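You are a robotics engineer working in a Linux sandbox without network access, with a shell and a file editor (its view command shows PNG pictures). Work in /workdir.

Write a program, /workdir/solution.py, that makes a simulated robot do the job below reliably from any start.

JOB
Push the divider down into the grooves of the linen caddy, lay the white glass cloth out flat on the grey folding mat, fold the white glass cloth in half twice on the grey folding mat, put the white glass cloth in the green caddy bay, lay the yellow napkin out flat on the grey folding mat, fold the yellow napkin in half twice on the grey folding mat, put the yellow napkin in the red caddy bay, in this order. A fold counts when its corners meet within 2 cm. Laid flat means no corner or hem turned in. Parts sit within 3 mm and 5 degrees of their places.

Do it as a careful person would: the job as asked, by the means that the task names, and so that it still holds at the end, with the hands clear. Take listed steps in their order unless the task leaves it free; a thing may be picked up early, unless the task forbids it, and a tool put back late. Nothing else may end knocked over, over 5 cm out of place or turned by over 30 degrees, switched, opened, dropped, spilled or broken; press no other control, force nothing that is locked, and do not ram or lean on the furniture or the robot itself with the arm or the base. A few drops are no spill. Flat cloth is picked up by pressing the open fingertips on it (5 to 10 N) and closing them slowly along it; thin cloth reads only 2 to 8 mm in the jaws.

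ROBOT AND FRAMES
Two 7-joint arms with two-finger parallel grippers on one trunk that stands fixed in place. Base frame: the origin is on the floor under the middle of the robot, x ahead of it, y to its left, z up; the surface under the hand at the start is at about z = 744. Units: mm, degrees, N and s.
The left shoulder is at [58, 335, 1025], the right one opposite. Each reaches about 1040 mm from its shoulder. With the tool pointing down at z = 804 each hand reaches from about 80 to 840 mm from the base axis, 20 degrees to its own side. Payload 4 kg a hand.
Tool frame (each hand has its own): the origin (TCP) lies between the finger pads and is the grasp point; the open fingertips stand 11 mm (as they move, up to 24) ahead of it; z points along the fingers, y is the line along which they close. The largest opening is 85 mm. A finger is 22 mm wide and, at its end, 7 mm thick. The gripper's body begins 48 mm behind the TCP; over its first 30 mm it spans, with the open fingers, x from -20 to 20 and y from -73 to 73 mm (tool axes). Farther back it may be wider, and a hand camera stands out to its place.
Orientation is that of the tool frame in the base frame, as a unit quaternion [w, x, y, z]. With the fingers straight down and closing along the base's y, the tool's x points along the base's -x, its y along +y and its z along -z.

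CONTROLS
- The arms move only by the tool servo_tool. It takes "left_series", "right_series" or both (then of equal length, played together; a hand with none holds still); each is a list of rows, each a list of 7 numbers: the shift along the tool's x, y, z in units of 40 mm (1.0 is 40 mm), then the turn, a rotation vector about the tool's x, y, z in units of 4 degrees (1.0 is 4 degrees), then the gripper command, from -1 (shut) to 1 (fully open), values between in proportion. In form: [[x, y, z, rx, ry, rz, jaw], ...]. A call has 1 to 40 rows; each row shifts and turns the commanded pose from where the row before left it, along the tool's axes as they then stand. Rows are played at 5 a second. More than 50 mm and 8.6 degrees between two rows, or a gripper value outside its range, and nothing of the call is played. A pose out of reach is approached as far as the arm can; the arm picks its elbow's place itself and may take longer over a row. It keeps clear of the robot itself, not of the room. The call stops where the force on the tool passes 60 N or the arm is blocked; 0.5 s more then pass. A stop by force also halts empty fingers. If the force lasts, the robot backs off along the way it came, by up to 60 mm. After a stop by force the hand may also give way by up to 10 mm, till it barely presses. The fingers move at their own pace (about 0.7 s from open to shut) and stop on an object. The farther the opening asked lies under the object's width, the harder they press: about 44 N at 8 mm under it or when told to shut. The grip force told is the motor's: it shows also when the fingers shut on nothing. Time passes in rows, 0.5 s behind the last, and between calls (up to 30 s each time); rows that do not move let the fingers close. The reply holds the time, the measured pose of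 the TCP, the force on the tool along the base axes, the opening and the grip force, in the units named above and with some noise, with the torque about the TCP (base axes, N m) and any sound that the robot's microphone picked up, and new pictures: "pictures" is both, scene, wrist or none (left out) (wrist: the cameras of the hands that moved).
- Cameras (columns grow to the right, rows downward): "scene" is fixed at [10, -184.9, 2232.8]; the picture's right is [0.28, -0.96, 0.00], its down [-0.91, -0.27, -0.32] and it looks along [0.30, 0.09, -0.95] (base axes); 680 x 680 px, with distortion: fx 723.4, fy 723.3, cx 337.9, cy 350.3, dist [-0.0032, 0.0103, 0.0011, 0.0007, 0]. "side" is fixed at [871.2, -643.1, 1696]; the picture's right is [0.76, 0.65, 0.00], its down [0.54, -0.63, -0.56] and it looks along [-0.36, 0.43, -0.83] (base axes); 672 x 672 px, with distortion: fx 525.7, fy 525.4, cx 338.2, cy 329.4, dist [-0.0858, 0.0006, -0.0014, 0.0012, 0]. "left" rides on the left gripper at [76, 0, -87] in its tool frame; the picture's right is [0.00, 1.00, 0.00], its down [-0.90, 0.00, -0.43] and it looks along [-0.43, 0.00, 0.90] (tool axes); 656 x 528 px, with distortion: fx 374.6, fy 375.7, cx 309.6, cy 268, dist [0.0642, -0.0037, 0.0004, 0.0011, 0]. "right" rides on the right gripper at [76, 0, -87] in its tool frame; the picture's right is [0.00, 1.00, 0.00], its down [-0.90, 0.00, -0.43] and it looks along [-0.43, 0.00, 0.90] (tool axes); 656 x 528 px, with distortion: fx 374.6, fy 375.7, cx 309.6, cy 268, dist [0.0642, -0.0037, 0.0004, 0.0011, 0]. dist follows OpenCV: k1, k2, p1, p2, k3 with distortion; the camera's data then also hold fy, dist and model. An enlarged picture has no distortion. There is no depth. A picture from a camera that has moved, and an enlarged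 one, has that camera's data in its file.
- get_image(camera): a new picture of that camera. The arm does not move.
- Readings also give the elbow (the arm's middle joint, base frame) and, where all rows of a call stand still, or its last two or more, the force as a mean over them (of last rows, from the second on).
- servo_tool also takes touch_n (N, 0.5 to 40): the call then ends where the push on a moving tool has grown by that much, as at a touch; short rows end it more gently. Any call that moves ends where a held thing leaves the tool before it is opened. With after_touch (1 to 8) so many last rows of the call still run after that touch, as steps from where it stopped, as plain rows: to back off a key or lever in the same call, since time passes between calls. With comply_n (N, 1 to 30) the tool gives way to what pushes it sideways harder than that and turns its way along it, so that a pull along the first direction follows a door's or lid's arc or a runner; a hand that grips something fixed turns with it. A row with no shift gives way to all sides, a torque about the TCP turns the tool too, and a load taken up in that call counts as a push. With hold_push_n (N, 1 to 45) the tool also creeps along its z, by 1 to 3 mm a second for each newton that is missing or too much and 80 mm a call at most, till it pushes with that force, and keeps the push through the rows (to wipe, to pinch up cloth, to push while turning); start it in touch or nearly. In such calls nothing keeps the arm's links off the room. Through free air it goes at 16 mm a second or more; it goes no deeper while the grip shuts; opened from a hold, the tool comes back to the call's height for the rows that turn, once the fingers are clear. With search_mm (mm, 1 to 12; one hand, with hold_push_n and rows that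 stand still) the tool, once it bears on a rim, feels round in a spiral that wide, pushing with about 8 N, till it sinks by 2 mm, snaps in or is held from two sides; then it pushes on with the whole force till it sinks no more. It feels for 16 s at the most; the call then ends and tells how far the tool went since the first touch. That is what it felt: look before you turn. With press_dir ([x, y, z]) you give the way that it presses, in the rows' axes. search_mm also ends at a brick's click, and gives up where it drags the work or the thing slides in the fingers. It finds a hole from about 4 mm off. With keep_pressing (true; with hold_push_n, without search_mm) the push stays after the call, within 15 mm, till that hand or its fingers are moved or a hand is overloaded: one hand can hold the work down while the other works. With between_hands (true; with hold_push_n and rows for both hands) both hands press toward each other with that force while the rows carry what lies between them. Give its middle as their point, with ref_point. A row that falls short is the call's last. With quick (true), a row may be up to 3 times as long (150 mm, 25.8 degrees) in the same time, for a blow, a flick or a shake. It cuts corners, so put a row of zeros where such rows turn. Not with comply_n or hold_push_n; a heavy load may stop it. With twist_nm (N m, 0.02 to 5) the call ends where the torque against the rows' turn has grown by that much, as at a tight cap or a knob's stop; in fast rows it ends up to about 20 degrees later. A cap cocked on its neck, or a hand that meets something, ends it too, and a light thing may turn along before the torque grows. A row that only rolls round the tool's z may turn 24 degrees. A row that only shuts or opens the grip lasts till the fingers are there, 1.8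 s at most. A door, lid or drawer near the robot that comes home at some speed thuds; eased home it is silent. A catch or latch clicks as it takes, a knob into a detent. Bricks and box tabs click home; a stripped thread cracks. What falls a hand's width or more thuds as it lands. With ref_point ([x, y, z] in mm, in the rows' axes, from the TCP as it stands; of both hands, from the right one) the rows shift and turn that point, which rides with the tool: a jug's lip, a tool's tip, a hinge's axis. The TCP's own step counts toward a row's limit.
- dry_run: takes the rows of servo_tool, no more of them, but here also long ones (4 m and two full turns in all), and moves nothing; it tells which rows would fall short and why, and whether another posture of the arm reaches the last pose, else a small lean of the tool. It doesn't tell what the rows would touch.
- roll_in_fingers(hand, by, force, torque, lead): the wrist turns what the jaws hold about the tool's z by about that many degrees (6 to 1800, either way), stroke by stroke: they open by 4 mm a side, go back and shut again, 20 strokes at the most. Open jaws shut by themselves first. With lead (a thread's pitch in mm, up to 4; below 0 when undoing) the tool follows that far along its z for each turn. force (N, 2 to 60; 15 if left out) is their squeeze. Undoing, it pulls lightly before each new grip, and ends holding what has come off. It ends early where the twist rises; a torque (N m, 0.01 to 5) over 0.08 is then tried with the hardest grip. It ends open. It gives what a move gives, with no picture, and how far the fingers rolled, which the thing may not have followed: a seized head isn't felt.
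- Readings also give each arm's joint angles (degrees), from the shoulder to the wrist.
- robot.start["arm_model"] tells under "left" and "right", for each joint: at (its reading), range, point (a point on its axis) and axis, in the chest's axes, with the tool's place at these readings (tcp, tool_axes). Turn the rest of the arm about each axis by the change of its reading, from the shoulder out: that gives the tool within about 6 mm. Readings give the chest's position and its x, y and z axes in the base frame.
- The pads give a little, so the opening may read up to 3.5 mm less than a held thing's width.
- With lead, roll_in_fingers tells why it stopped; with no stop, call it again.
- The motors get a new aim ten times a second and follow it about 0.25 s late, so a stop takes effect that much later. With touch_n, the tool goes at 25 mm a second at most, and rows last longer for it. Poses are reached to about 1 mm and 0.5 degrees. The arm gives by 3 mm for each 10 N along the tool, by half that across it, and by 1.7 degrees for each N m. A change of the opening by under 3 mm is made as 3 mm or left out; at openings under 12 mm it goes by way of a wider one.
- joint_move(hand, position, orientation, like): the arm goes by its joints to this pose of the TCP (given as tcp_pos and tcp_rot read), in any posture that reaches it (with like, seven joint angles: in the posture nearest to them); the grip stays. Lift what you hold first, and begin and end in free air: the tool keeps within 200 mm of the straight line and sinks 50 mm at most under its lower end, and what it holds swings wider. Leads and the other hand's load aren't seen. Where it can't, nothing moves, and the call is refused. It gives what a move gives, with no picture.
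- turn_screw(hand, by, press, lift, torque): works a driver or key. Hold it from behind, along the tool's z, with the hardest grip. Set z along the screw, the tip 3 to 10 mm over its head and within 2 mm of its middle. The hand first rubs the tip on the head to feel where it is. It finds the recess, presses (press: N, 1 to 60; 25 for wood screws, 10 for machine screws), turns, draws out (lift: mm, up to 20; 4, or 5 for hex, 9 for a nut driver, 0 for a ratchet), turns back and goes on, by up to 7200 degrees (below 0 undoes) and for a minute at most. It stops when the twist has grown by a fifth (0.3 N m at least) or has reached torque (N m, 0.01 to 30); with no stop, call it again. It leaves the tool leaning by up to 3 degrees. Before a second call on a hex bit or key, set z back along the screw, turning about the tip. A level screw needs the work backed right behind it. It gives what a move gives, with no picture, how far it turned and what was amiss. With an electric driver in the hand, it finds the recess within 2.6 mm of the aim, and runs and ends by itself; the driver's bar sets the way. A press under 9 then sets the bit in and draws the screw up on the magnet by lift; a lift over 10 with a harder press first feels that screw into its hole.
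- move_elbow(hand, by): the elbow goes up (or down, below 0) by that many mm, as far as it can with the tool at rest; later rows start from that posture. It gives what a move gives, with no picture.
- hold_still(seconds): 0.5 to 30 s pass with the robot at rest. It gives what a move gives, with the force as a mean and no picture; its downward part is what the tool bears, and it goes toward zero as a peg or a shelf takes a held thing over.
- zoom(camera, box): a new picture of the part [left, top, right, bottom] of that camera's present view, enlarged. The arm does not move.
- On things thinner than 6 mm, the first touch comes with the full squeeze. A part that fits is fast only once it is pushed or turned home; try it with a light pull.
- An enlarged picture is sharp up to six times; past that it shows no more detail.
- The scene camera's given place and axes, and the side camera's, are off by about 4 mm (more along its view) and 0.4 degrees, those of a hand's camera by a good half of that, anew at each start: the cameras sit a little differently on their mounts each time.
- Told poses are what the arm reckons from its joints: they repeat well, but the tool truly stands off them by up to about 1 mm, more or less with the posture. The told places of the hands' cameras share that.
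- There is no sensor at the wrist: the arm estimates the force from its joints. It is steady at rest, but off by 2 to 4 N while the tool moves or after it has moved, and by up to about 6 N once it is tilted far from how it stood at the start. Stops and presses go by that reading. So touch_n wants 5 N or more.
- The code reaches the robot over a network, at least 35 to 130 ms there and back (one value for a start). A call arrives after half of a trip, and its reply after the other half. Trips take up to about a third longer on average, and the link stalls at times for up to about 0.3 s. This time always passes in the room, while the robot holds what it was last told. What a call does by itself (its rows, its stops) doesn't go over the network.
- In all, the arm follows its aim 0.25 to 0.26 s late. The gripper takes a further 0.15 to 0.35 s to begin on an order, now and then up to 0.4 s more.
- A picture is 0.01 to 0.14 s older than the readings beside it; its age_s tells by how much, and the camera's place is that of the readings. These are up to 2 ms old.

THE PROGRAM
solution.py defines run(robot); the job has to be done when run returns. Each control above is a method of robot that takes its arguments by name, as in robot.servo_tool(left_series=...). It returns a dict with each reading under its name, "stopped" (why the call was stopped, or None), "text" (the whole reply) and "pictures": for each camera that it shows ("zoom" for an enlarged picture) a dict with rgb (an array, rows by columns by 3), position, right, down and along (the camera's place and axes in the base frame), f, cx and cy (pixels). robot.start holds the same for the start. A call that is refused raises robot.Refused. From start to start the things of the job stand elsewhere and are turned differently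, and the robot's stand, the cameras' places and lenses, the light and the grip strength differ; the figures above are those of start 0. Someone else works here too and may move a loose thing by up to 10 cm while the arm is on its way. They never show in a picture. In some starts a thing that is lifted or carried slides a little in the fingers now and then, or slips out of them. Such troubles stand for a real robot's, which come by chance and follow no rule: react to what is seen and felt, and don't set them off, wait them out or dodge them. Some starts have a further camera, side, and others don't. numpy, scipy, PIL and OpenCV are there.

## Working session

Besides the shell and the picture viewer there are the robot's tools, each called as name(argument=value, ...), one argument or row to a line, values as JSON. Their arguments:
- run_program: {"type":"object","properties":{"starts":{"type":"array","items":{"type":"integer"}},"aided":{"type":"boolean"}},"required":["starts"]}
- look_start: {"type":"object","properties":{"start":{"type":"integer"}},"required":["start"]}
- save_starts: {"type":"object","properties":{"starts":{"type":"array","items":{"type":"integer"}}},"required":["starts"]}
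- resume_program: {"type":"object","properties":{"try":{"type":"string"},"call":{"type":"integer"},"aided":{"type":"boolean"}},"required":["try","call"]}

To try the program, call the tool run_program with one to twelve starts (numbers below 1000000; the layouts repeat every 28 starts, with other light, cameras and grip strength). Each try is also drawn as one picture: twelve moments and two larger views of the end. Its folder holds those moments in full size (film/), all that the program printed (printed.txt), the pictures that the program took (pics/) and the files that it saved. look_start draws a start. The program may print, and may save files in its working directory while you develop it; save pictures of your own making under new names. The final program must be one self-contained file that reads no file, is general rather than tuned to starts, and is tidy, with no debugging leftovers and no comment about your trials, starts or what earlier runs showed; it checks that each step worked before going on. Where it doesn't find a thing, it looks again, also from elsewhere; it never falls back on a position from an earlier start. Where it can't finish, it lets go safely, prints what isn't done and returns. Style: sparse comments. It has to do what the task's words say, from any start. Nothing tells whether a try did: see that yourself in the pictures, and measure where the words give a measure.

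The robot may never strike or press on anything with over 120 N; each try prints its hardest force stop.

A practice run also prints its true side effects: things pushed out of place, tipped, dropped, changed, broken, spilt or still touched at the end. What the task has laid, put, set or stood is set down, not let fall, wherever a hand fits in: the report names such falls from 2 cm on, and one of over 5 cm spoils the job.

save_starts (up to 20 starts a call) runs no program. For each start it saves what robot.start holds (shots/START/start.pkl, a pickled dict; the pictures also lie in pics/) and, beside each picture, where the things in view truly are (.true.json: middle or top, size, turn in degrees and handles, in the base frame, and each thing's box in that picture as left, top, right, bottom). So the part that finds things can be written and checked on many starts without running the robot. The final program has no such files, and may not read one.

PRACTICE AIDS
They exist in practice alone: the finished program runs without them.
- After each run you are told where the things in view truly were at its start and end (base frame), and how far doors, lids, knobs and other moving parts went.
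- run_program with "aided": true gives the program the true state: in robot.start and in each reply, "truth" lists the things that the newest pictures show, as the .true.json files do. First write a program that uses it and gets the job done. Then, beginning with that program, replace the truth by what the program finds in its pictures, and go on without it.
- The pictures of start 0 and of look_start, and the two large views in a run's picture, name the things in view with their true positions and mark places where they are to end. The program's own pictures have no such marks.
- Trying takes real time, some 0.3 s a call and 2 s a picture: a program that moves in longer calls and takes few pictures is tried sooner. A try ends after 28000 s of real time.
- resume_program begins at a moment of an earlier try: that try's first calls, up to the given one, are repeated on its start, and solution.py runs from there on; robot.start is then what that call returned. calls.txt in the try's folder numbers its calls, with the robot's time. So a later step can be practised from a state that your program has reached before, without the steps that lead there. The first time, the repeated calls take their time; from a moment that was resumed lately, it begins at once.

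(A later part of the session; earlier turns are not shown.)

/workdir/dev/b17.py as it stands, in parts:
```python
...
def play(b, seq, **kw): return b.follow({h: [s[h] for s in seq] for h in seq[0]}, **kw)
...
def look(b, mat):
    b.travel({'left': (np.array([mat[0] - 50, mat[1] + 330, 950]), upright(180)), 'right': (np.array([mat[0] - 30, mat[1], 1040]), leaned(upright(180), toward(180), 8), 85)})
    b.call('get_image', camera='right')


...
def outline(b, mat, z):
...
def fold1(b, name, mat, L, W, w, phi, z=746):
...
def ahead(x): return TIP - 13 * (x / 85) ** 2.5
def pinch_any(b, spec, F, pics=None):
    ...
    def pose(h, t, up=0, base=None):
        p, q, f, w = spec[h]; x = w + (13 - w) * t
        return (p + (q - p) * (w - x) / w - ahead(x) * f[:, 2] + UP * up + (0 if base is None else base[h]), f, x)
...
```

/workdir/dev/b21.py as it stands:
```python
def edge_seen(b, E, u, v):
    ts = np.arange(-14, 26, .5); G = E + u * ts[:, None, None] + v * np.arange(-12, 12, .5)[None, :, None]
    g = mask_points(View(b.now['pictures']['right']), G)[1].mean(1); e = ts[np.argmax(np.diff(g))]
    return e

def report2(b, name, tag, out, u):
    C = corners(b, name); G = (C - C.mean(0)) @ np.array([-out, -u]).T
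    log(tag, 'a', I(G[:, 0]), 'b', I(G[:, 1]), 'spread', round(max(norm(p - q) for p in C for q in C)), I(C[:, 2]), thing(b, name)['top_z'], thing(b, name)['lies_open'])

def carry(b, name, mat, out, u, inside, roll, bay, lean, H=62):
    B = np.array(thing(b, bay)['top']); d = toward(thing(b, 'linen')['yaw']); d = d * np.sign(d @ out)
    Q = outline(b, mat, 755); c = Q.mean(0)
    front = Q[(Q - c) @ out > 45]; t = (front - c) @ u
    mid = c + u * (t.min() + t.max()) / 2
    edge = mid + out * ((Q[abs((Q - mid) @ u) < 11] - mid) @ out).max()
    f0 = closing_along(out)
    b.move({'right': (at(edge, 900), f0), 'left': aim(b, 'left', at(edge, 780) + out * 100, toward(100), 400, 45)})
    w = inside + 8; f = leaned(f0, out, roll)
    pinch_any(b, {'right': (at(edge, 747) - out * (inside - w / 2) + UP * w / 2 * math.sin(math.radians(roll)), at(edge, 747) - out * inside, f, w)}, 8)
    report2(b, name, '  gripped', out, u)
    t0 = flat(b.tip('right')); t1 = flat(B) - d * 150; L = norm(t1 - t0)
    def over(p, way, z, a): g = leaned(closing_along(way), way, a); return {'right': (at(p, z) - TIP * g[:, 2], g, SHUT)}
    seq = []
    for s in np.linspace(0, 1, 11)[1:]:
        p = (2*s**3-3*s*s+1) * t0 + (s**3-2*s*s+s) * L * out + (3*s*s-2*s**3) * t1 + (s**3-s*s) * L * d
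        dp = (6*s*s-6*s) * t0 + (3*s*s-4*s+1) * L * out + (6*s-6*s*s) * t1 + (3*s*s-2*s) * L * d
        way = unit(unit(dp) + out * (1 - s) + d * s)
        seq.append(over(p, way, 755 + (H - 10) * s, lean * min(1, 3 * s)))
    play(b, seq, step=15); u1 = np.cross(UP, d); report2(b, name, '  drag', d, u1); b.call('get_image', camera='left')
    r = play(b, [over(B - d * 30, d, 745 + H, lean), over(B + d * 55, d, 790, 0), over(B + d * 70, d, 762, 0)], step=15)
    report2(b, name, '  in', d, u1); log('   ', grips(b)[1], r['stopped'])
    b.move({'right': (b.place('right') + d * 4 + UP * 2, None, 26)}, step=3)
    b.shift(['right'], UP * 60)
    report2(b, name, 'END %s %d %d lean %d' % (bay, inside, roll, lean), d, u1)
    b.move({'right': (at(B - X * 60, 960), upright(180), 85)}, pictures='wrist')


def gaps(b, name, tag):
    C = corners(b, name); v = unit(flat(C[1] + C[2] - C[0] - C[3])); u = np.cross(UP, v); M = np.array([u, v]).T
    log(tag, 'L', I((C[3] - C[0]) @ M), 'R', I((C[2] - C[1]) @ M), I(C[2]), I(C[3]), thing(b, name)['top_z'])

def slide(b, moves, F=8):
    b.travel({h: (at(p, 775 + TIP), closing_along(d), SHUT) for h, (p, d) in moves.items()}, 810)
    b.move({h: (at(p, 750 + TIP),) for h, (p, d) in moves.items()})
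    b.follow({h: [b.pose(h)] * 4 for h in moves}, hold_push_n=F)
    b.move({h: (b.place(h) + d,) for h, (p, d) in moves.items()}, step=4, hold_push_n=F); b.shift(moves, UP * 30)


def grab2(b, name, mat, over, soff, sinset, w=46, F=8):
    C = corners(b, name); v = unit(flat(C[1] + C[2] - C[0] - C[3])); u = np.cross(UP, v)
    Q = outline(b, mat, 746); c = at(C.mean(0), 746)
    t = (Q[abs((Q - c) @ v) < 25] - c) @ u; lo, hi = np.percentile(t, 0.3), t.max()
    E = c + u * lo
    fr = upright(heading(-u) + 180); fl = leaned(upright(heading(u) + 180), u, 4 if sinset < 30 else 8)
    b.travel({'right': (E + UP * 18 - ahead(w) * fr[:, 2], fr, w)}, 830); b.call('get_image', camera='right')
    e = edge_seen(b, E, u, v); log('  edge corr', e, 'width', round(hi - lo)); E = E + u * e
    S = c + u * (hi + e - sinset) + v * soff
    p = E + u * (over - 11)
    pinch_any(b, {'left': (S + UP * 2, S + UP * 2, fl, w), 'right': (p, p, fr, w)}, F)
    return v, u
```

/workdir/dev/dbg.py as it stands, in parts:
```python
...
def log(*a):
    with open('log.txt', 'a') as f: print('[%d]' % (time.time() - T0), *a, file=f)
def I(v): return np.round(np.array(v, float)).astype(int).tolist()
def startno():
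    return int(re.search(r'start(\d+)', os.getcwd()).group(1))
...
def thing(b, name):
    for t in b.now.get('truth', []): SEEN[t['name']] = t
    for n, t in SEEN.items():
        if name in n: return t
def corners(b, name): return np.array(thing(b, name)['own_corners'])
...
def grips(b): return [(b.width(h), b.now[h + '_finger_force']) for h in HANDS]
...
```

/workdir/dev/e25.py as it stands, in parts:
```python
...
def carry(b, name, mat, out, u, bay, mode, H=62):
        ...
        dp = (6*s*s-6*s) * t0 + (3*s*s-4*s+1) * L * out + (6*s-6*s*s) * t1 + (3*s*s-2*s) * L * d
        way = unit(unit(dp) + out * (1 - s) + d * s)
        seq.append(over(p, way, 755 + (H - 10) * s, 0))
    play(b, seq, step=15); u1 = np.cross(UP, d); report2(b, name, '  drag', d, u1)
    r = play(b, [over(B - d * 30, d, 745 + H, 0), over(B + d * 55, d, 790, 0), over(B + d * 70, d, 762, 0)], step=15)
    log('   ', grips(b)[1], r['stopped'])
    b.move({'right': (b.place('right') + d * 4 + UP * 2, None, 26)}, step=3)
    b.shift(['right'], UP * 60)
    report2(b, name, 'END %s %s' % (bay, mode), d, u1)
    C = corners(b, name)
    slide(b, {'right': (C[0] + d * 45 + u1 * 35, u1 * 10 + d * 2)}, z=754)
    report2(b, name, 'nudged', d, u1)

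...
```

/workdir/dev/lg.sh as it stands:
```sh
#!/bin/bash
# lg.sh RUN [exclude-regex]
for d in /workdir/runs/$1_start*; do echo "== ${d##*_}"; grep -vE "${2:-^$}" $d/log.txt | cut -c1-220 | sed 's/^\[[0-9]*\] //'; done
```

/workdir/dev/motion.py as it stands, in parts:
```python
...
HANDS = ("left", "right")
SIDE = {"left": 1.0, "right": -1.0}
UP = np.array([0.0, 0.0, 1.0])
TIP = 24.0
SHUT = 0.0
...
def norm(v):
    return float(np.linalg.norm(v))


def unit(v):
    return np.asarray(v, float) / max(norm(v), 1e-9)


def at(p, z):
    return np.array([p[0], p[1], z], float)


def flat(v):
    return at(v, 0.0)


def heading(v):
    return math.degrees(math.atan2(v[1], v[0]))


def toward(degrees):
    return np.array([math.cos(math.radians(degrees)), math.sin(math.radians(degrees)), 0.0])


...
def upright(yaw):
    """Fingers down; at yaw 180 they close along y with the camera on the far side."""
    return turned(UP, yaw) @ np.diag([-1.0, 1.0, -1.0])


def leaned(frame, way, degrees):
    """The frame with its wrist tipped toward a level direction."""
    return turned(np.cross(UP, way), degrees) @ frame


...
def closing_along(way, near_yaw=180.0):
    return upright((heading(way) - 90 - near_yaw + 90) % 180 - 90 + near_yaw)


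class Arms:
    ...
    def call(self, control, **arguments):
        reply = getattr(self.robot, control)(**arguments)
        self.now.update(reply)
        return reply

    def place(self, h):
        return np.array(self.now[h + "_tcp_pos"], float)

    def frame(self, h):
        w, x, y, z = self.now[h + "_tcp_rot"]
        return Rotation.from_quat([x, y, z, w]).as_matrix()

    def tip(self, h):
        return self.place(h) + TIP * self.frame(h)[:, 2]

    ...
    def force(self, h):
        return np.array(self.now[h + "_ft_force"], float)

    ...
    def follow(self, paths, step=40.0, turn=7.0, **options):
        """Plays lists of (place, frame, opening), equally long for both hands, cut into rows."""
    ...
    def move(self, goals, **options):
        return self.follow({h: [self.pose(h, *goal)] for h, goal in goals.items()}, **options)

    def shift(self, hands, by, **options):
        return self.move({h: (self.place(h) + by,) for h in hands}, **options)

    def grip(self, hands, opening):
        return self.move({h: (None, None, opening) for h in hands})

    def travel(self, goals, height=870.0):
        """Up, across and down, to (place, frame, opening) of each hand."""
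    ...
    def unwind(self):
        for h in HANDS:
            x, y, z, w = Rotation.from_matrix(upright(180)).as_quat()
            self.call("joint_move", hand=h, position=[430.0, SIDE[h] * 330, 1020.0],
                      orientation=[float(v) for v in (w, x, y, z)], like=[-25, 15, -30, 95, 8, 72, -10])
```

```bash
cd /workdir
cat > dev/b27.py <<'E'

def grab4(b, name, mat, over, sinset, eoff, soff, w=46, F=8):
    C = corners(b, name); v = unit(flat(C[1] + C[2] - C[0] - C[3])); u = np.cross(UP, v)
    Q = outline(b, mat, 746); c = at(C.mean(0), 746); eo = ((C[2] + C[3]) / 2 - c) @ v - eoff
    t = (Q[abs((Q - c) @ v) < 25] - c) @ u; lo, hi = np.percentile(t, 0.3), t.max()
    A = (Q - c) @ u; V = (Q - c) @ v
    log('  mids', [round((V[abs(A - a) < 3].min() + V[abs(A - a) < 3].max()) / 2, 1) for a in (25, 60, 100, 120)], 'lo,hi', round(lo), round(hi))
    E = c + u * lo + v * eo
    f0 = upright(heading(-u) + 180); fl = leaned(upright(heading(u) + 180), u, 4)
    b.travel({'right': (E + UP * 18 - ahead(w) * f0[:, 2], f0, w)}, 830); b.call('get_image', camera='right')
    e = edge_seen(b, E, u, v) / 2; log('  edge corr', e, 'width', round(hi - lo), 'eo', round(eo, 1)); E = E + u * e
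    S = c + u * (hi + e - sinset) + v * soff
    p = E + u * (over - 11)
    pinch_any(b, {'left': (S + UP * 2, S + UP * 2, fl, w), 'right': (p, p, f0, w)}, F)
    return v, u

def nudge(b, h, p, d, F=8, z=752):
    b.travel({h: (at(p, z + 30 + TIP), closing_along(d), SHUT)}, 830)
    b.move({h: (at(p, z + TIP),)})
    b.follow({h: [b.pose(h)] * 6}, hold_push_n=F); z0 = b.tip(h)[2]
    b.move({h: (b.place(h) + d,)}, step=4, hold_push_n=F); log('   pressed at', round(z0), round(b.tip(h)[2]), I(b.force(h))); b.shift([h], UP * 35)

def fold2m(b, name, v, u, half=180):
    P = {h: at(b.tip(h), 745) for h in HANDS}; R = {h: b.frame(h) for h in HANDS}; c = (P['left'] + P['right']) / 2
    k = half - 180
    def go(d, points, tag=None, **kw):
        o = 200 + k
        r = b.follow({h: [(P[h] + d * (s - o) + UP * z - TIP * R[h][:, 2], R[h], SHUT) for s, z in points] for h in HANDS}, **kw)
        if r['stopped']: log('STOP', r['stopped'])
        if tag:
            C = corners(b, name); log(tag, 's', I((C - c) @ d + o), 'b', I((C - c) @ -u), 'z', I(C[:, 2] - 745), grips(b))
    go(v, [(200 + k, 197 + k), (-25, 197 + k)], 'hang', step=18)
    go(v, [(0, 165 + k), (45, 158 + k), (225 + k, 28), (250 + k, 10)], step=14)
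    b.grip(HANDS, 26); b.move({h: (b.place(h) + u * SIDE[h] * 28 + UP * 10,) for h in HANDS}, step=10); b.shift(HANDS, UP * 50)
    report2(b, name, 'FOLD2', v, u)

def carry2(b, name, mat, out, u, bay, mode, H=62):
    B = np.array(thing(b, bay)['top']); d = toward(thing(b, 'linen')['yaw']); d = d * np.sign(d @ out)
    Q = outline(b, mat, 755); c = Q.mean(0)
    front = Q[(Q - c) @ out > 45]; t = (front - c) @ u
    mid = c + u * (t.min() + t.max()) / 2
    edge = mid + out * ((Q[abs((Q - mid) @ u) < 11] - mid) @ out).max()
    f0 = closing_along(out)
    if mode == 'pin':
        inside, roll = 20, 5; w = inside + 8; f = leaned(f0, out, roll)
        pinch_any(b, {'right': (at(edge, 747) - out * (inside - w / 2) + UP * w / 2 * math.sin(math.radians(roll)), at(edge, 747) - out * inside, f, w)}, 8)
    else:
        inside, roll = 27, 12; w = inside + 7; f = leaned(f0, out, roll)
        pinch_any(b, {'right': (at(edge, 746) - out * (inside - w / 2) + UP * w / 2 * math.sin(math.radians(roll)), at(edge, 746) - out * 10, f, w)}, 6)
    report2(b, name, '  gripped', out, u)
    t0 = flat(b.tip('right')); t1 = flat(B) - d * 150; L = norm(t1 - t0)
    def over(p, way, z, a): g = leaned(closing_along(way), way, a); return {'right': (at(p, z) - TIP * g[:, 2], g, SHUT)}
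    seq = []
    for s in np.linspace(0, 1, 11)[1:]:
        p = (2*s**3-3*s*s+1) * t0 + (s**3-2*s*s+s) * L * out + (3*s*s-2*s**3) * t1 + (s**3-s*s) * L * d
        dp = (6*s*s-6*s) * t0 + (3*s*s-4*s+1) * L * out + (6*s-6*s*s) * t1 + (3*s*s-2*s) * L * d
        way = unit(unit(dp) + out * (1 - s) + d * s)
        seq.append(over(p, way, 755 + (H - 10) * s, 0))
    play(b, seq, step=15); u1 = np.cross(UP, d); report2(b, name, '  drag', d, u1)
    r = play(b, [over(B - d * 30, d, 745 + H, 0), over(B + d * 55, d, 790, 0), over(B + d * 70, d, 762, 0)], step=15)
    log('   ', grips(b)[1], r['stopped'])
    b.move({'right': (b.place('right') + d * 4 + UP * 2, None, 26)}, step=3)
    b.shift(['right'], UP * 60)
    report2(b, name, 'END %s %s' % (bay, mode), d, u1)
E
cat > dev/e27.py <<'E'

def run(robot):
    b = Arms(robot); k = startno() // 28 % 6; name = 'white'
    mat = np.array(thing(b, 'mat')['top'])
    b.unwind()
    fold1(b, name, mat, 280, 360, 46, 14, 742)
    gaps(b, name, 'gaps')
    C = corners(b, name); v = unit(flat(C[1] + C[2] - C[0] - C[3])); u = np.cross(UP, v)
    slide(b, {'right': (C.mean(0) + u * 75, u * 8)})
    gaps(b, name, 'slid')
    look(b, mat)
    eoff = [0, 3][k % 2]; log('eoff', eoff)
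    v, u = grab4(b, name, mat, 9.5, 23, eoff, 4)
    fold2m(b, name, v, u)
    b.travel({'left': (np.array([mat[0] - 50, mat[1] + 330, 950]), upright(180))})
    C = corners(b, name)
    inset = [(30, 30), (30, 70), (70, 60)][k // 2]; log('nudge', inset)
    nudge(b, 'right', C[0] + v * inset[0] + u * inset[1], u * 12 + v * 3)
    report2(b, name, 'NUDGED', v, u)
    look(b, mat)
    carry2(b, name, mat, v, u, 'green', 'scoop')
E
cat dev/motion.py dev/view.py dev/dbg.py dev/b17.py dev/b21.py dev/b27.py dev/e27.py > solution.py; python -c "import solution"
```

```text
(no output)
```

run_program(
  starts=[11,39,67,95,123,151],
  aided=true,
)

```text
start 11: the program ran to its end; ended at 134 s after 49 calls; force stops 0; side effects: none; picture: runs/033_start11/film.png
truly, at the start (base frame, mm): linen caddy middle [528.0, -486.0, 761.0], turned -80.0 degrees; divider middle [715.0, -19.0, 781.0], turned -75.0 degrees; white glass cloth middle [453.0, 321.0, 741.0], its own corners [[297.0, 499.0, 741.0], [320.0, 139.0, 741.0], [600.0, 148.0, 741.0], [576.0, 509.0, 741.0]], 100% lying open; grey folding mat top [485.0, -95.0, 744.0], turned -90.0 degrees; green caddy bay top [429.0, -503.0, 747.0], turned -80.0 degrees; yellow napkin middle [661.0, 326.0, 740.0], its own corners [[515.0, 493.0, 741.0], [495.0, 192.0, 741.0], [798.0, 166.0, 741.0], [817.0, 468.0, 742.0]], 100% lying open; red caddy bay top [626.0, -469.0, 747.0], turned -80.0 degrees; slotted rest middle [715.0, -19.0, 752.0], turned -75.0 degrees
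truly, at the end (base frame, mm): linen caddy middle [528.0, -486.0, 761.0], turned -80.0 degrees; divider middle [715.0, -19.0, 781.0], turned -75.0 degrees; white glass cloth middle [426.0, -504.0, 752.0], its own corners [[325.0, -441.0, 748.0], [356.0, -436.0, 748.0], [349.0, -431.0, 750.0], [341.0, -433.0, 751.0]], 28% lying open; grey folding mat top [485.0, -95.0, 744.0], turned -90.0 degrees; green caddy bay top [429.0, -503.0, 747.0], turned -80.0 degrees; yellow napkin middle [661.0, 326.0, 740.0], its own corners [[515.0, 493.0, 741.0], [495.0, 192.0, 741.0], [798.0, 166.0, 741.0], [817.0, 468.0, 742.0]], 100% lying open; red caddy bay top [626.0, -469.0, 747.0], turned -80.0 degrees; slotted rest middle [715.0, -19.0, 752.0], turned -75.0 degrees

start 39: the program ran to its end; ended at 139 s after 49 calls; force stops 0; side effects: none; picture: runs/033_start39/film.png
truly, at the start (base frame, mm): linen caddy middle [528.0, -486.0, 761.0], turned -80.0 degrees; divider middle [715.0, -19.0, 781.0], turned -75.0 degrees; white glass cloth middle [453.0, 321.0, 741.0], its own corners [[297.0, 499.0, 741.0], [320.0, 139.0, 741.0], [600.0, 148.0, 741.0], [576.0, 509.0, 741.0]], 100% lying open; grey folding mat top [485.0, -95.0, 744.0], turned -90.0 degrees; green caddy bay top [429.0, -503.0, 747.0], turned -80.0 degrees; yellow napkin middle [661.0, 326.0, 740.0], its own corners [[515.0, 493.0, 741.0], [495.0, 192.0, 741.0], [798.0, 166.0, 741.0], [817.0, 468.0, 742.0]], 100% lying open; red caddy bay top [626.0, -469.0, 747.0], turned -80.0 degrees; slotted rest middle [715.0, -19.0, 752.0], turned -75.0 degrees
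truly, at the end (base frame, mm): linen caddy middle [528.0, -486.0, 761.0], turned -80.0 degrees; divider middle [715.0, -19.0, 781.0], turned -75.0 degrees; white glass cloth middle [430.0, -503.0, 752.0], its own corners [[346.0, -427.0, 751.0], [362.0, -437.0, 748.0], [355.0, -428.0, 750.0], [340.0, -430.0, 749.0]], 29% lying open; grey folding mat top [485.0, -95.0, 744.0], turned -90.0 degrees; green caddy bay top [429.0, -503.0, 747.0], turned -80.0 degrees; yellow napkin middle [661.0, 326.0, 740.0], its own corners [[515.0, 493.0, 741.0], [495.0, 191.0, 741.0], [798.0, 166.0, 741.0], [817.0, 468.0, 742.0]], 100% lying open; red caddy bay top [626.0, -469.0, 747.0], turned -80.0 degrees; slotted rest middle [715.0, -19.0, 752.0], turned -75.0 degrees

start 67: the program ran to its end; ended at 139 s after 49 calls; force stops 0; side effects: none; picture: runs/033_start67/film.png
truly, at the start (base frame, mm): linen caddy middle [528.0, -486.0, 761.0], turned -80.0 degrees; divider middle [715.0, -19.0, 781.0], turned -75.0 degrees; white glass cloth middle [453.0, 321.0, 741.0], its own corners [[297.0, 499.0, 741.0], [320.0, 139.0, 741.0], [600.0, 148.0, 741.0], [576.0, 509.0, 741.0]], 100% lying open; grey folding mat top [485.0, -95.0, 744.0], turned -90.0 degrees; green caddy bay top [429.0, -503.0, 747.0], turned -80.0 degrees; yellow napkin middle [661.0, 326.0, 740.0], its own corners [[515.0, 493.0, 741.0], [495.0, 192.0, 741.0], [798.0, 166.0, 741.0], [817.0, 468.0, 742.0]], 100% lying open; red caddy bay top [626.0, -469.0, 747.0], turned -80.0 degrees; slotted rest middle [715.0, -19.0, 752.0], turned -75.0 degrees
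truly, at the end (base frame, mm): linen caddy middle [528.0, -486.0, 761.0], turned -80.0 degrees; divider middle [715.0, -19.0, 781.0], turned -75.0 degrees; white glass cloth middle [423.0, -503.0, 751.0], its own corners [[333.0, -433.0, 750.0], [346.0, -436.0, 748.0], [348.0, -427.0, 750.0], [346.0, -426.0, 751.0]], 28% lying open; grey folding mat top [485.0, -95.0, 744.0], turned -90.0 degrees; green caddy bay top [429.0, -503.0, 747.0], turned -80.0 degrees; yellow napkin middle [661.0, 326.0, 740.0], its own corners [[515.0, 493.0, 741.0], [495.0, 192.0, 741.0], [798.0, 166.0, 741.0], [817.0, 468.0, 742.0]], 100% lying open; red caddy bay top [626.0, -469.0, 747.0], turned -80.0 degrees; slotted rest middle [715.0, -19.0, 752.0], turned -75.0 degrees

start 95: the program ran to its end; ended at 140 s after 49 calls; force stops 0; side effects: none; picture: runs/033_start95/film.png
truly, at the start (base frame, mm): linen caddy middle [528.0, -486.0, 761.0], turned -80.0 degrees; divider middle [715.0, -19.0, 781.0], turned -75.0 degrees; white glass cloth middle [453.0, 321.0, 741.0], its own corners [[297.0, 499.0, 741.0], [320.0, 139.0, 741.0], [600.0, 148.0, 741.0], [576.0, 509.0, 741.0]], 100% lying open; grey folding mat top [485.0, -95.0, 744.0], turned -90.0 degrees; green caddy bay top [429.0, -503.0, 747.0], turned -80.0 degrees; yellow napkin middle [661.0, 326.0, 740.0], its own corners [[515.0, 493.0, 741.0], [495.0, 192.0, 741.0], [798.0, 166.0, 741.0], [817.0, 468.0, 742.0]], 100% lying open; red caddy bay top [626.0, -469.0, 747.0], turned -80.0 degrees; slotted rest middle [715.0, -19.0, 752.0], turned -75.0 degrees
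truly, at the end (base frame, mm): linen caddy middle [528.0, -486.0, 761.0], turned -80.0 degrees; divider middle [715.0, -19.0, 781.0], turned -75.0 degrees; white glass cloth middle [427.0, -493.0, 751.0], its own corners [[339.0, -420.0, 750.0], [356.0, -421.0, 748.0], [358.0, -410.0, 750.0], [352.0, -411.0, 751.0]], 29% lying open; grey folding mat top [485.0, -95.0, 744.0], turned -90.0 degrees; green caddy bay top [429.0, -503.0, 747.0], turned -80.0 degrees; yellow napkin middle [661.0, 326.0, 740.0], its own corners [[515.0, 493.0, 741.0], [495.0, 192.0, 741.0], [798.0, 166.0, 741.0], [817.0, 468.0, 742.0]], 100% lying open; red caddy bay top [626.0, -469.0, 747.0], turned -80.0 degrees; slotted rest middle [715.0, -19.0, 752.0], turned -75.0 degrees

start 123: the program ran to its end; ended at 128 s after 49 calls; force stops 0; side effects: none; picture: runs/033_start123/film.png
truly, at the start (base frame, mm): linen caddy middle [528.0, -486.0, 761.0], turned -80.0 degrees; divider middle [715.0, -19.0, 781.0], turned -75.0 degrees; white glass cloth middle [453.0, 321.0, 741.0], its own corners [[297.0, 499.0, 741.0], [320.0, 139.0, 741.0], [600.0, 148.0, 741.0], [576.0, 509.0, 741.0]], 100% lying open; grey folding mat top [485.0, -95.0, 744.0], turned -90.0 degrees; green caddy bay top [429.0, -503.0, 747.0], turned -80.0 degrees; yellow napkin middle [661.0, 326.0, 740.0], its own corners [[515.0, 493.0, 741.0], [495.0, 192.0, 741.0], [798.0, 166.0, 741.0], [817.0, 468.0, 742.0]], 100% lying open; red caddy bay top [626.0, -469.0, 747.0], turned -80.0 degrees; leaflet middle [864.0, -378.0, 873.0], turned -91.0 degrees; slotted rest middle [715.0, -19.0, 752.0], turned -75.0 degrees
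truly, at the end (base frame, mm): linen caddy middle [528.0, -486.0, 761.0], turned -80.0 degrees; divider middle [715.0, -19.0, 781.0], turned -75.0 degrees; white glass cloth middle [429.0, -495.0, 751.0], its own corners [[343.0, -425.0, 751.0], [346.0, -432.0, 748.0], [351.0, -418.0, 750.0], [356.0, -415.0, 751.0]], 28% lying open; grey folding mat top [485.0, -95.0, 744.0], turned -90.0 degrees; green caddy bay top [429.0, -503.0, 747.0], turned -80.0 degrees; yellow napkin middle [661.0, 326.0, 740.0], its own corners [[515.0, 493.0, 741.0], [495.0, 192.0, 741.0], [798.0, 166.0, 741.0], [817.0, 468.0, 742.0]], 100% lying open; red caddy bay top [626.0, -469.0, 747.0], turned -80.0 degrees; slotted rest middle [715.0, -19.0, 752.0], turned -75.0 degrees

start 151: the program ran to its end; ended at 139 s after 49 calls; force stops 0; side effects: none; picture: runs/033_start151/film.png
truly, at the start (base frame, mm): linen caddy middle [528.0, -486.0, 761.0], turned -80.0 degrees; divider middle [715.0, -19.0, 781.0], turned -75.0 degrees; white glass cloth middle [453.0, 321.0, 741.0], its own corners [[297.0, 499.0, 741.0], [320.0, 139.0, 741.0], [600.0, 148.0, 741.0], [576.0, 509.0, 741.0]], 100% lying open; grey folding mat top [485.0, -95.0, 744.0], turned -90.0 degrees; green caddy bay top [429.0, -503.0, 747.0], turned -80.0 degrees; yellow napkin middle [661.0, 326.0, 740.0], its own corners [[515.0, 493.0, 741.0], [495.0, 192.0, 741.0], [798.0, 166.0, 741.0], [817.0, 468.0, 742.0]], 100% lying open; red caddy bay top [626.0, -469.0, 747.0], turned -80.0 degrees; slotted rest middle [715.0, -19.0, 752.0], turned -75.0 degrees; leaflet middle [864.0, -378.0, 873.0], turned -91.0 degrees
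truly, at the end (base frame, mm): linen caddy middle [528.0, -486.0, 761.0], turned -80.0 degrees; divider middle [715.0, -19.0, 781.0], turned -75.0 degrees; white glass cloth middle [432.0, -492.0, 753.0], its own corners [[350.0, -428.0, 751.0], [371.0, -425.0, 748.0], [343.0, -416.0, 748.0], [360.0, -410.0, 751.0]], 28% lying open; grey folding mat top [485.0, -95.0, 744.0], turned -90.0 degrees; green caddy bay top [429.0, -503.0, 747.0], turned -80.0 degrees; yellow napkin middle [661.0, 326.0, 740.0], its own corners [[515.0, 493.0, 741.0], [495.0, 192.0, 741.0], [798.0, 166.0, 741.0], [817.0, 468.0, 742.0]], 100% lying open; red caddy bay top [626.0, -469.0, 747.0], turned -80.0 degrees; slotted rest middle [715.0, -19.0, 752.0], turned -75.0 degrees
```

```bash
cd /workdir; dev/lg.sh 033 'hang \[|down \[|err|^\S+     |FOLD1|drag|gripped'
```

```text
== start11
  pinch [(2.7, 10.0, 742), (2.7, 11.5, 741)] 758.0
gaps L [5, 13] R [5, 9] [447, -290, 745] [364, 59, 745] 759.0
slid L [4, 10] R [3, 12] [447, -290, 745] [365, 59, 745] 760.0
eoff 0
  mids [np.float64(-0.7), np.float64(0.8), np.float64(1.2), np.float64(1.3)] lo,hi -12 132
  edge corr 2.5 width 145 eo 5.6
  pinch [(2.4, 8.4, 746), (2.7, 6.1, 745)] 780.0
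hang s [-57, -15, -17, -53] b [66, 48, 43, 58] z [34, 42, 26, 33] [(2.4, 8.6), (2.4, 6.3)]
FOLD2 a [2, -3, 2, -1] b [13, -13, -4, 4] spread 27 [747, 745, 747, 747] 771.0 0.27
nudge (30, 30)
   pressed at 748 748 [-7, -2, 10]
NUDGED a [1, -2, 2, 0] b [12, -12, -4, 4] spread 24 [748, 745, 747, 747] 770.0 0.27
  pinch [(7.6, 22.0, 748)] 771.0
END green scoop a [-3, -3, 3, 3] b [18, -13, -7, 1] spread 31 [748, 748, 750, 751] 771.0 0.28
== start123
  pinch [(2.8, 8.4, 742), (2.8, 12.0, 742)] 758.0
gaps L [7, 11] R [5, 9] [449, -290, 745] [365, 60, 745] 759.0
slid L [5, 9] R [3, 12] [449, -290, 745] [365, 60, 745] 760.0
eoff 0
  mids [np.float64(1.1), np.float64(2.8), np.float64(3.5), np.float64(3.8)] lo,hi -11 132
  edge corr -1.0 width 143 eo 5.4
  pinch [(2.4, 9.9, 746), (2.4, 7.9, 746)] 776.0
hang s [-47, -22, -23, -44] b [50, 57, 45, 58] z [26, 47, 26, 31] [(2.4, 9.4), (2.4, 7.7)]
FOLD2 a [11, -13, 1, 1] b [-6, 8, 0, -2] spread 27 [747, 745, 747, 748] 779.0 0.27
nudge (70, 60)
   pressed at 747 747 [-4, 0, 8]
NUDGED a [10, -12, 2, 0] b [-10, 10, 3, -3] spread 30 [747, 745, 747, 748] 779.0 0.27
  pinch [(7.6, 16.2, 748)] 782.0
END green scoop a [-1, -9, 4, 6] b [6, 5, -3, -8] spread 20 [751, 748, 750, 751] 777.0 0.28
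== start151
  pinch [(2.7, 5.7, 742), (3.6, 3.1, 742)] 758.0
gaps L [7, 11] R [4, 9] [450, -291, 745] [366, 59, 745] 759.0
slid L [5, 9] R [3, 11] [450, -291, 745] [366, 59, 745] 760.0
eoff 3
  mids [np.float64(2.9), np.float64(4.2), np.float64(4.8), np.float64(5.1)] lo,hi -12 133
  edge corr -0.25 width 145 eo 2.1
  pinch [(9.2, 21.7, 747), (3.6, 5.1, 746)] 778.0
hang s [-57, -4, 2, -29] b [8, 4, 43, 32] z [30, 28, 29, 32] [(2.4, 6.6), (2.7, 3.2)]
FOLD2 a [14, -15, 1, 0] b [-13, -11, 17, 6] spread 32 [745, 745, 745, 747] 774.0 0.27
nudge (70, 60)
   pressed at 748 748 [-3, 0, 6]
NUDGED a [14, -15, 1, 0] b [-13, -7, 20, 0] spread 36 [745, 745, 746, 747] 778.0 0.26
  pinch [(4.1, 4.4, 746)] 782.0
END green scoop a [-7, -8, 6, 9] b [7, -14, 12, -6] spread 29 [751, 748, 748, 751] 776.0 0.28
== start39
  pinch [(3.4, 5.3, 741), (3.0, 3.9, 742)] 758.0
gaps L [6, 11] R [4, 9] [445, -288, 745] [367, 64, 745] 759.0
slid L [5, 8] R [3, 12] [445, -288, 745] [367, 64, 745] 760.0
eoff 3
  mids [np.float64(3.5), np.float64(4.5), np.float64(4.5), np.float64(4.5)] lo,hi -10 135
  edge corr -1.75 width 144 eo 2.1
  pinch [(6.1, 18.3, 746), (3.4, 4.8, 746)] 795.0
hang s [-54, -14, -16, -51] b [11, 14, 28, 38] z [20, 43, 30, 31] [(2.3, 8.8), (2.7, 2.9)]
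FOLD2 a [15, -11, -4, 0] b [-5, -11, -1, 17] spread 29 [745, 745, 746, 745] 773.0 0.29
nudge (30, 30)
   pressed at 748 748 [-3, 0, 8]
NUDGED a [14, -12, -3, 1] b [-9, -6, -1, 15] spread 27 [745, 745, 746, 745] 773.0 0.28
  pinch [(6.1, 5.4, 748)] 767.0
END green scoop a [4, -8, 2, 2] b [4, -10, -5, 10] spread 23 [751, 748, 750, 749] 774.0 0.29
== start67
  pinch [(2.8, 15.3, 742), (2.8, 6.4, 742)] 758.0
gaps L [6, 9] R [4, 9] [451, -290, 745] [367, 62, 745] 759.0
slid L [4, 7] R [3, 12] [451, -290, 745] [367, 62, 745] 760.0
eoff 0
  mids [np.float64(-2.0), np.float64(-0.6), np.float64(-0.1), np.float64(0.2)] lo,hi -9 135
  edge corr -2.5 width 145 eo 4.8
  pinch [(2.5, 4.2, 746), (2.5, 8.3, 746)] 779.0
hang s [-49, -20, -22, -46] b [63, 34, 39, 52] z [32, 32, 25, 31] [(2.5, 4.2), (2.5, 8.0)]
FOLD2 a [4, -6, 1, 1] b [9, -4, -4, -1] spread 16 [747, 745, 746, 748] 771.0 0.26
nudge (30, 70)
   pressed at 748 748 [-5, 1, 10]
NUDGED a [6, -6, 0, 1] b [3, 0, -2, -1] spread 13 [749, 745, 746, 748] 771.0 0.26
  pinch [(6.5, 14.5, 748)] 774.0
END green scoop a [-1, -6, 3, 4] b [11, -2, -5, -3] spread 16 [750, 748, 750, 751] 773.0 0.28
== start95
  pinch [(2.9, 10.0, 741), (2.9, 7.3, 741)] 758.0
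gaps L [5, 13] R [4, 9] [452, -289, 745] [370, 59, 745] 759.0
slid L [4, 11] R [2, 12] [452, -289, 745] [371, 59, 745] 759.0
eoff 3
  mids [np.float64(0.1), np.float64(2.0), np.float64(2.8), np.float64(3.3)] lo,hi -7 137
  edge corr -2.5 width 144 eo 2.7
  pinch [(3.1, 7.3, 746), (2.4, 17.0, 746)] 777.0
hang s [-41, -9, -12, -40] b [64, 43, 48, 60] z [30, 32, 26, 30] [(2.4, 4.3), (2.4, 16.2)]
FOLD2 a [6, -8, 1, 1] b [11, -6, -9, 4] spread 21 [745, 745, 746, 746] 770.0 0.27
nudge (30, 70)
   pressed at 748 748 [-5, 0, 8]
NUDGED a [8, -9, 1, 1] b [4, -2, -6, 4] spread 18 [746, 745, 746, 746] 772.0 0.27
  pinch [(1.9, 35.6, 746)] 773.0
END green scoop a [-2, -6, 4, 4] b [13, -4, -8, -2] spread 21 [750, 748, 750, 751] 774.0 0.29
```

```bash
cd /workdir
cat > dev/e28.py <<'E'

def probe(b, name, h, p, d, F, step, z, tag):
    C = corners(b, name); e = unit(d)
    b.travel({h: (at(p, z + 22 + TIP), b.frame(h), SHUT)}, 800)
    b.move({h: (at(p, z + TIP),)})
    if F > 0:
        b.follow({h: [b.pose(h)] * (5 if F < 20 else 8)}, hold_push_n=F); p0 = b.place(h)
        b.move({h: (p0 + d,)}, step=step, hold_push_n=F)
    else:
        b.follow({h: [b.pose(h)] * 5}, hold_push_n=6); b.shift([h], UP * -F); p0 = b.place(h)
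        b.move({h: (p0 + d,)}, step=step)
    D1 = (corners(b, name) - C) @ e; f = b.force(h); z1 = b.tip(h)[2]; went = (b.place(h) - p0) @ e
    b.shift([h], UP * 22)
    D2 = (corners(b, name) - C) @ e
    log(tag, 'F', F, 'step', step, 'went', round(went, 1), 'held', I(D1), 'after', I(D2), 'z', round(z1, 1), 'f', I([f @ e, f[2]]))

def run(robot):
    b = Arms(robot); k = startno() // 28 % 6; name = 'white'
    mat = np.array(thing(b, 'mat')['top'])
    b.unwind()
    if k < 2:
        fold1(b, name, mat + Y * 110, 280, 360, 46, 0, 742)
        b.move({h: (None, upright(180)) for h in HANDS})
        for i, (F, step) in enumerate([[(8, 4), (40, 4), (3, 1)], [(8, 1), (40, 1), (20, 12)]][k]):
            for h, c, sg in (('left', 0, 1), ('right', 1, -1)):
                C = corners(b, name); v = unit(flat(C[1] + C[2] - C[0] - C[3])); u = np.cross(UP, v)
                probe(b, name, h, C[c] + v * sg * 35 + u * 30, u * 10 * (1 if i % 2 == 0 else -1), F, step, 750, '2stack ' + h)
        return
    fold1(b, name, mat, 280, 360, 46, 14, 742)
    C = corners(b, name); v = unit(flat(C[1] + C[2] - C[0] - C[3])); u = np.cross(UP, v)
    slide(b, {'right': (C[1] + u * 95 - v * 25, u * 8)})
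    gaps(b, name, 'slid')
    look(b, mat)
    v, u = grab4(b, name, mat, 9, 33, 1, 4)
    fold2m(b, name, v, u)
    b.travel({'left': (np.array([mat[0] - 50, mat[1] + 330, 950]), upright(180)), 'right': (b.place('right') - v * 100, upright(194))})
    tests = [[(30, 105, 8, 4), (30, 105, 8, 4), (25, 30, 3, 4), (25, 30, 20, 4)],
             [(30, 105, 3, 4), (30, 105, 20, 4), (25, 30, 8, 12), (25, 30, 8, 1)],
             [(30, 70, -1, 4), (30, 70, 8, 12), (30, 70, 8, 1), (30, 70, 30, 4)],
             [(25, 120, 8, 4), (25, 120, -1, 4), (60, 105, 8, 4), (25, 30, -1, 4)]][k - 2]
    for i, (a, c, F, step) in enumerate(tests):
        C = corners(b, name); sg = 1 if i % 2 == 0 else -1
        probe(b, name, 'right', C[0] + v * a + u * c, u * 14 * sg, F, step, 753, '4stack at %d,%d dir %d' % (a, c, sg))
    report2(b, name, 'after', v, u)
E
cat dev/motion.py dev/view.py dev/dbg.py dev/b17.py dev/b21.py dev/b27.py dev/e28.py > solution.py; python -c "import solution"
```

```text
(no output)
```

run_program(
  starts=[11,39,67,95,123,151],
  aided=true,
)

```text
start 11: the program ran to its end; ended at 89 s after 44 calls; force stops 0; side effects: none; picture: runs/034_start11/film.png
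truly, at the start (base frame, mm): linen caddy middle [528.0, -486.0, 761.0], turned -80.0 degrees; divider middle [715.0, -19.0, 781.0], turned -75.0 degrees; white glass cloth middle [453.0, 321.0, 741.0], its own corners [[297.0, 499.0, 741.0], [320.0, 139.0, 741.0], [600.0, 148.0, 741.0], [576.0, 509.0, 741.0]], 100% lying open; grey folding mat top [485.0, -95.0, 744.0], turned -90.0 degrees; green caddy bay top [429.0, -503.0, 747.0], turned -80.0 degrees; yellow napkin middle [661.0, 326.0, 740.0], its own corners [[515.0, 493.0, 741.0], [495.0, 192.0, 741.0], [798.0, 166.0, 741.0], [817.0, 468.0, 742.0]], 100% lying open; red caddy bay top [626.0, -469.0, 747.0], turned -80.0 degrees; slotted rest middle [715.0, -19.0, 752.0], turned -75.0 degrees
truly, at the end (base frame, mm): linen caddy middle [528.0, -486.0, 761.0], turned -80.0 degrees; divider middle [715.0, -19.0, 781.0], turned -75.0 degrees; white glass cloth middle [472.0, 8.0, 745.0], its own corners [[410.0, 196.0, 741.0], [409.0, -165.0, 747.0], [404.0, -170.0, 745.0], [420.0, 189.0, 741.0]], 52% lying open; grey folding mat top [485.0, -95.0, 744.0], turned -90.0 degrees; green caddy bay top [429.0, -503.0, 747.0], turned -80.0 degrees; yellow napkin middle [661.0, 326.0, 740.0], its own corners [[515.0, 493.0, 741.0], [495.0, 192.0, 741.0], [798.0, 166.0, 741.0], [817.0, 468.0, 742.0]], 100% lying open; red caddy bay top [626.0, -469.0, 747.0], turned -80.0 degrees; slotted rest middle [715.0, -19.0, 752.0], turned -75.0 degrees

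start 39: the program ran to its end; ended at 93 s after 44 calls; force stops 0; side effects: none; picture: runs/034_start39/film.png
truly, at the start (base frame, mm): linen caddy middle [528.0, -486.0, 761.0], turned -80.0 degrees; divider middle [715.0, -19.0, 781.0], turned -75.0 degrees; white glass cloth middle [453.0, 321.0, 741.0], its own corners [[297.0, 499.0, 741.0], [320.0, 139.0, 741.0], [600.0, 148.0, 741.0], [576.0, 509.0, 741.0]], 100% lying open; grey folding mat top [485.0, -95.0, 744.0], turned -90.0 degrees; green caddy bay top [429.0, -503.0, 747.0], turned -80.0 degrees; yellow napkin middle [661.0, 326.0, 740.0], its own corners [[515.0, 493.0, 741.0], [495.0, 192.0, 741.0], [798.0, 166.0, 741.0], [817.0, 468.0, 742.0]], 100% lying open; red caddy bay top [626.0, -469.0, 747.0], turned -80.0 degrees; slotted rest middle [715.0, -19.0, 752.0], turned -75.0 degrees
truly, at the end (base frame, mm): linen caddy middle [528.0, -486.0, 761.0], turned -80.0 degrees; divider middle [715.0, -19.0, 781.0], turned -75.0 degrees; white glass cloth middle [470.0, 13.0, 745.0], its own corners [[415.0, 204.0, 741.0], [398.0, -156.0, 747.0], [398.0, -165.0, 745.0], [422.0, 194.0, 741.0]], 53% lying open; grey folding mat top [485.0, -95.0, 744.0], turned -90.0 degrees; green caddy bay top [429.0, -503.0, 747.0], turned -80.0 degrees; yellow napkin middle [661.0, 326.0, 740.0], its own corners [[515.0, 493.0, 741.0], [495.0, 191.0, 741.0], [798.0, 166.0, 741.0], [817.0, 468.0, 742.0]], 100% lying open; red caddy bay top [626.0, -469.0, 747.0], turned -80.0 degrees; slotted rest middle [715.0, -19.0, 752.0], turned -75.0 degrees

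start 67: the program ran to its end; ended at 123 s after 53 calls; force stops 0; side effects: none; picture: runs/034_start67/film.png
truly, at the start (base frame, mm): linen caddy middle [528.0, -486.0, 761.0], turned -80.0 degrees; divider middle [715.0, -19.0, 781.0], turned -75.0 degrees; white glass cloth middle [453.0, 321.0, 741.0], its own corners [[297.0, 499.0, 741.0], [320.0, 139.0, 741.0], [600.0, 148.0, 741.0], [576.0, 509.0, 741.0]], 100% lying open; grey folding mat top [485.0, -95.0, 744.0], turned -90.0 degrees; green caddy bay top [429.0, -503.0, 747.0], turned -80.0 degrees; yellow napkin middle [661.0, 326.0, 740.0], its own corners [[515.0, 493.0, 741.0], [495.0, 192.0, 741.0], [798.0, 166.0, 741.0], [817.0, 468.0, 742.0]], 100% lying open; red caddy bay top [626.0, -469.0, 747.0], turned -80.0 degrees; slotted rest middle [715.0, -19.0, 752.0], turned -75.0 degrees
truly, at the end (base frame, mm): linen caddy middle [528.0, -486.0, 761.0], turned -80.0 degrees; divider middle [715.0, -19.0, 781.0], turned -75.0 degrees; white glass cloth middle [487.0, -71.0, 752.0], its own corners [[410.0, 32.0, 745.0], [416.0, -30.0, 745.0], [405.0, -8.0, 745.0], [396.0, -1.0, 746.0]], 28% lying open; grey folding mat top [485.0, -95.0, 744.0], turned -90.0 degrees; green caddy bay top [429.0, -503.0, 747.0], turned -80.0 degrees; yellow napkin middle [661.0, 326.0, 740.0], its own corners [[515.0, 493.0, 741.0], [495.0, 191.0, 741.0], [798.0, 166.0, 741.0], [817.0, 468.0, 742.0]], 100% lying open; red caddy bay top [626.0, -469.0, 747.0], turned -80.0 degrees; slotted rest middle [715.0, -19.0, 752.0], turned -75.0 degrees

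start 95: the program ran to its end; ended at 129 s after 53 calls; force stops 0; side effects: none; picture: runs/034_start95/film.png
truly, at the start (base frame, mm): linen caddy middle [528.0, -486.0, 761.0], turned -80.0 degrees; divider middle [715.0, -19.0, 781.0], turned -75.0 degrees; white glass cloth middle [453.0, 321.0, 741.0], its own corners [[297.0, 499.0, 741.0], [320.0, 139.0, 741.0], [600.0, 148.0, 741.0], [576.0, 509.0, 741.0]], 100% lying open; grey folding mat top [485.0, -95.0, 744.0], turned -90.0 degrees; green caddy bay top [429.0, -503.0, 747.0], turned -80.0 degrees; yellow napkin middle [661.0, 326.0, 740.0], its own corners [[515.0, 493.0, 741.0], [495.0, 192.0, 741.0], [798.0, 166.0, 741.0], [817.0, 468.0, 742.0]], 100% lying open; red caddy bay top [626.0, -469.0, 747.0], turned -80.0 degrees; slotted rest middle [715.0, -19.0, 752.0], turned -75.0 degrees
truly, at the end (base frame, mm): linen caddy middle [528.0, -486.0, 761.0], turned -80.0 degrees; divider middle [715.0, -19.0, 781.0], turned -75.0 degrees; white glass cloth middle [485.0, -73.0, 749.0], its own corners [[380.0, -6.0, 745.0], [424.0, -5.0, 745.0], [416.0, -1.0, 746.0], [395.0, -4.0, 745.0]], 28% lying open; grey folding mat top [485.0, -95.0, 744.0], turned -90.0 degrees; green caddy bay top [429.0, -503.0, 747.0], turned -80.0 degrees; yellow napkin middle [661.0, 326.0, 740.0], its own corners [[515.0, 493.0, 741.0], [495.0, 192.0, 741.0], [798.0, 166.0, 741.0], [817.0, 468.0, 742.0]], 100% lying open; red caddy bay top [626.0, -469.0, 747.0], turned -80.0 degrees; slotted rest middle [715.0, -19.0, 752.0], turned -75.0 degrees

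start 123: the program ran to its end; ended at 123 s after 54 calls; force stops 0; side effects: none; picture: runs/034_start123/film.png
truly, at the start (base frame, mm): linen caddy middle [528.0, -486.0, 761.0], turned -80.0 degrees; divider middle [715.0, -19.0, 781.0], turned -75.0 degrees; white glass cloth middle [453.0, 321.0, 741.0], its own corners [[297.0, 499.0, 741.0], [320.0, 139.0, 741.0], [600.0, 148.0, 741.0], [576.0, 509.0, 741.0]], 100% lying open; grey folding mat top [485.0, -95.0, 744.0], turned -90.0 degrees; green caddy bay top [429.0, -503.0, 747.0], turned -80.0 degrees; yellow napkin middle [661.0, 326.0, 740.0], its own corners [[515.0, 493.0, 741.0], [495.0, 192.0, 741.0], [798.0, 166.0, 741.0], [817.0, 468.0, 742.0]], 100% lying open; red caddy bay top [626.0, -469.0, 747.0], turned -80.0 degrees; leaflet middle [864.0, -378.0, 873.0], turned -91.0 degrees; slotted rest middle [715.0, -19.0, 752.0], turned -75.0 degrees
truly, at the end (base frame, mm): linen caddy middle [528.0, -486.0, 761.0], turned -80.0 degrees; divider middle [715.0, -19.0, 781.0], turned -75.0 degrees; white glass cloth middle [470.0, -69.0, 750.0], its own corners [[368.0, -10.0, 746.0], [392.0, -9.0, 745.0], [388.0, -2.0, 747.0], [383.0, -4.0, 748.0]], 27% lying open; grey folding mat top [485.0, -95.0, 744.0], turned -90.0 degrees; green caddy bay top [429.0, -503.0, 747.0], turned -80.0 degrees; yellow napkin middle [661.0, 326.0, 740.0], its own corners [[515.0, 493.0, 741.0], [495.0, 192.0, 741.0], [798.0, 166.0, 741.0], [817.0, 468.0, 742.0]], 100% lying open; red caddy bay top [626.0, -469.0, 747.0], turned -80.0 degrees; slotted rest middle [715.0, -19.0, 752.0], turned -75.0 degrees

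start 151: the program ran to its end; ended at 123 s after 55 calls; force stops 0; side effects: none; picture: runs/034_start151/film.png
truly, at the start (base frame, mm): linen caddy middle [528.0, -486.0, 761.0], turned -80.0 degrees; divider middle [715.0, -19.0, 781.0], turned -75.0 degrees; white glass cloth middle [453.0, 321.0, 741.0], its own corners [[297.0, 499.0, 741.0], [320.0, 139.0, 741.0], [600.0, 148.0, 741.0], [576.0, 509.0, 741.0]], 100% lying open; grey folding mat top [485.0, -95.0, 744.0], turned -90.0 degrees; green caddy bay top [429.0, -503.0, 747.0], turned -80.0 degrees; yellow napkin middle [661.0, 326.0, 740.0], its own corners [[515.0, 493.0, 741.0], [495.0, 192.0, 741.0], [798.0, 166.0, 741.0], [817.0, 468.0, 742.0]], 100% lying open; red caddy bay top [626.0, -469.0, 747.0], turned -80.0 degrees; slotted rest middle [715.0, -19.0, 752.0], turned -75.0 degrees; leaflet middle [864.0, -378.0, 873.0], turned -91.0 degrees
truly, at the end (base frame, mm): linen caddy middle [528.0, -486.0, 761.0], turned -80.0 degrees; divider middle [715.0, -19.0, 781.0], turned -75.0 degrees; white glass cloth middle [469.0, -67.0, 749.0], its own corners [[366.0, -10.0, 745.0], [394.0, -10.0, 745.0], [387.0, -3.0, 746.0], [372.0, -10.0, 745.0]], 28% lying open; grey folding mat top [485.0, -95.0, 744.0], turned -90.0 degrees; green caddy bay top [429.0, -503.0, 747.0], turned -80.0 degrees; yellow napkin middle [661.0, 326.0, 740.0], its own corners [[515.0, 493.0, 741.0], [495.0, 192.0, 741.0], [798.0, 166.0, 741.0], [817.0, 468.0, 742.0]], 100% lying open; red caddy bay top [626.0, -469.0, 747.0], turned -80.0 degrees; slotted rest middle [715.0, -19.0, 752.0], turned -75.0 degrees
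```

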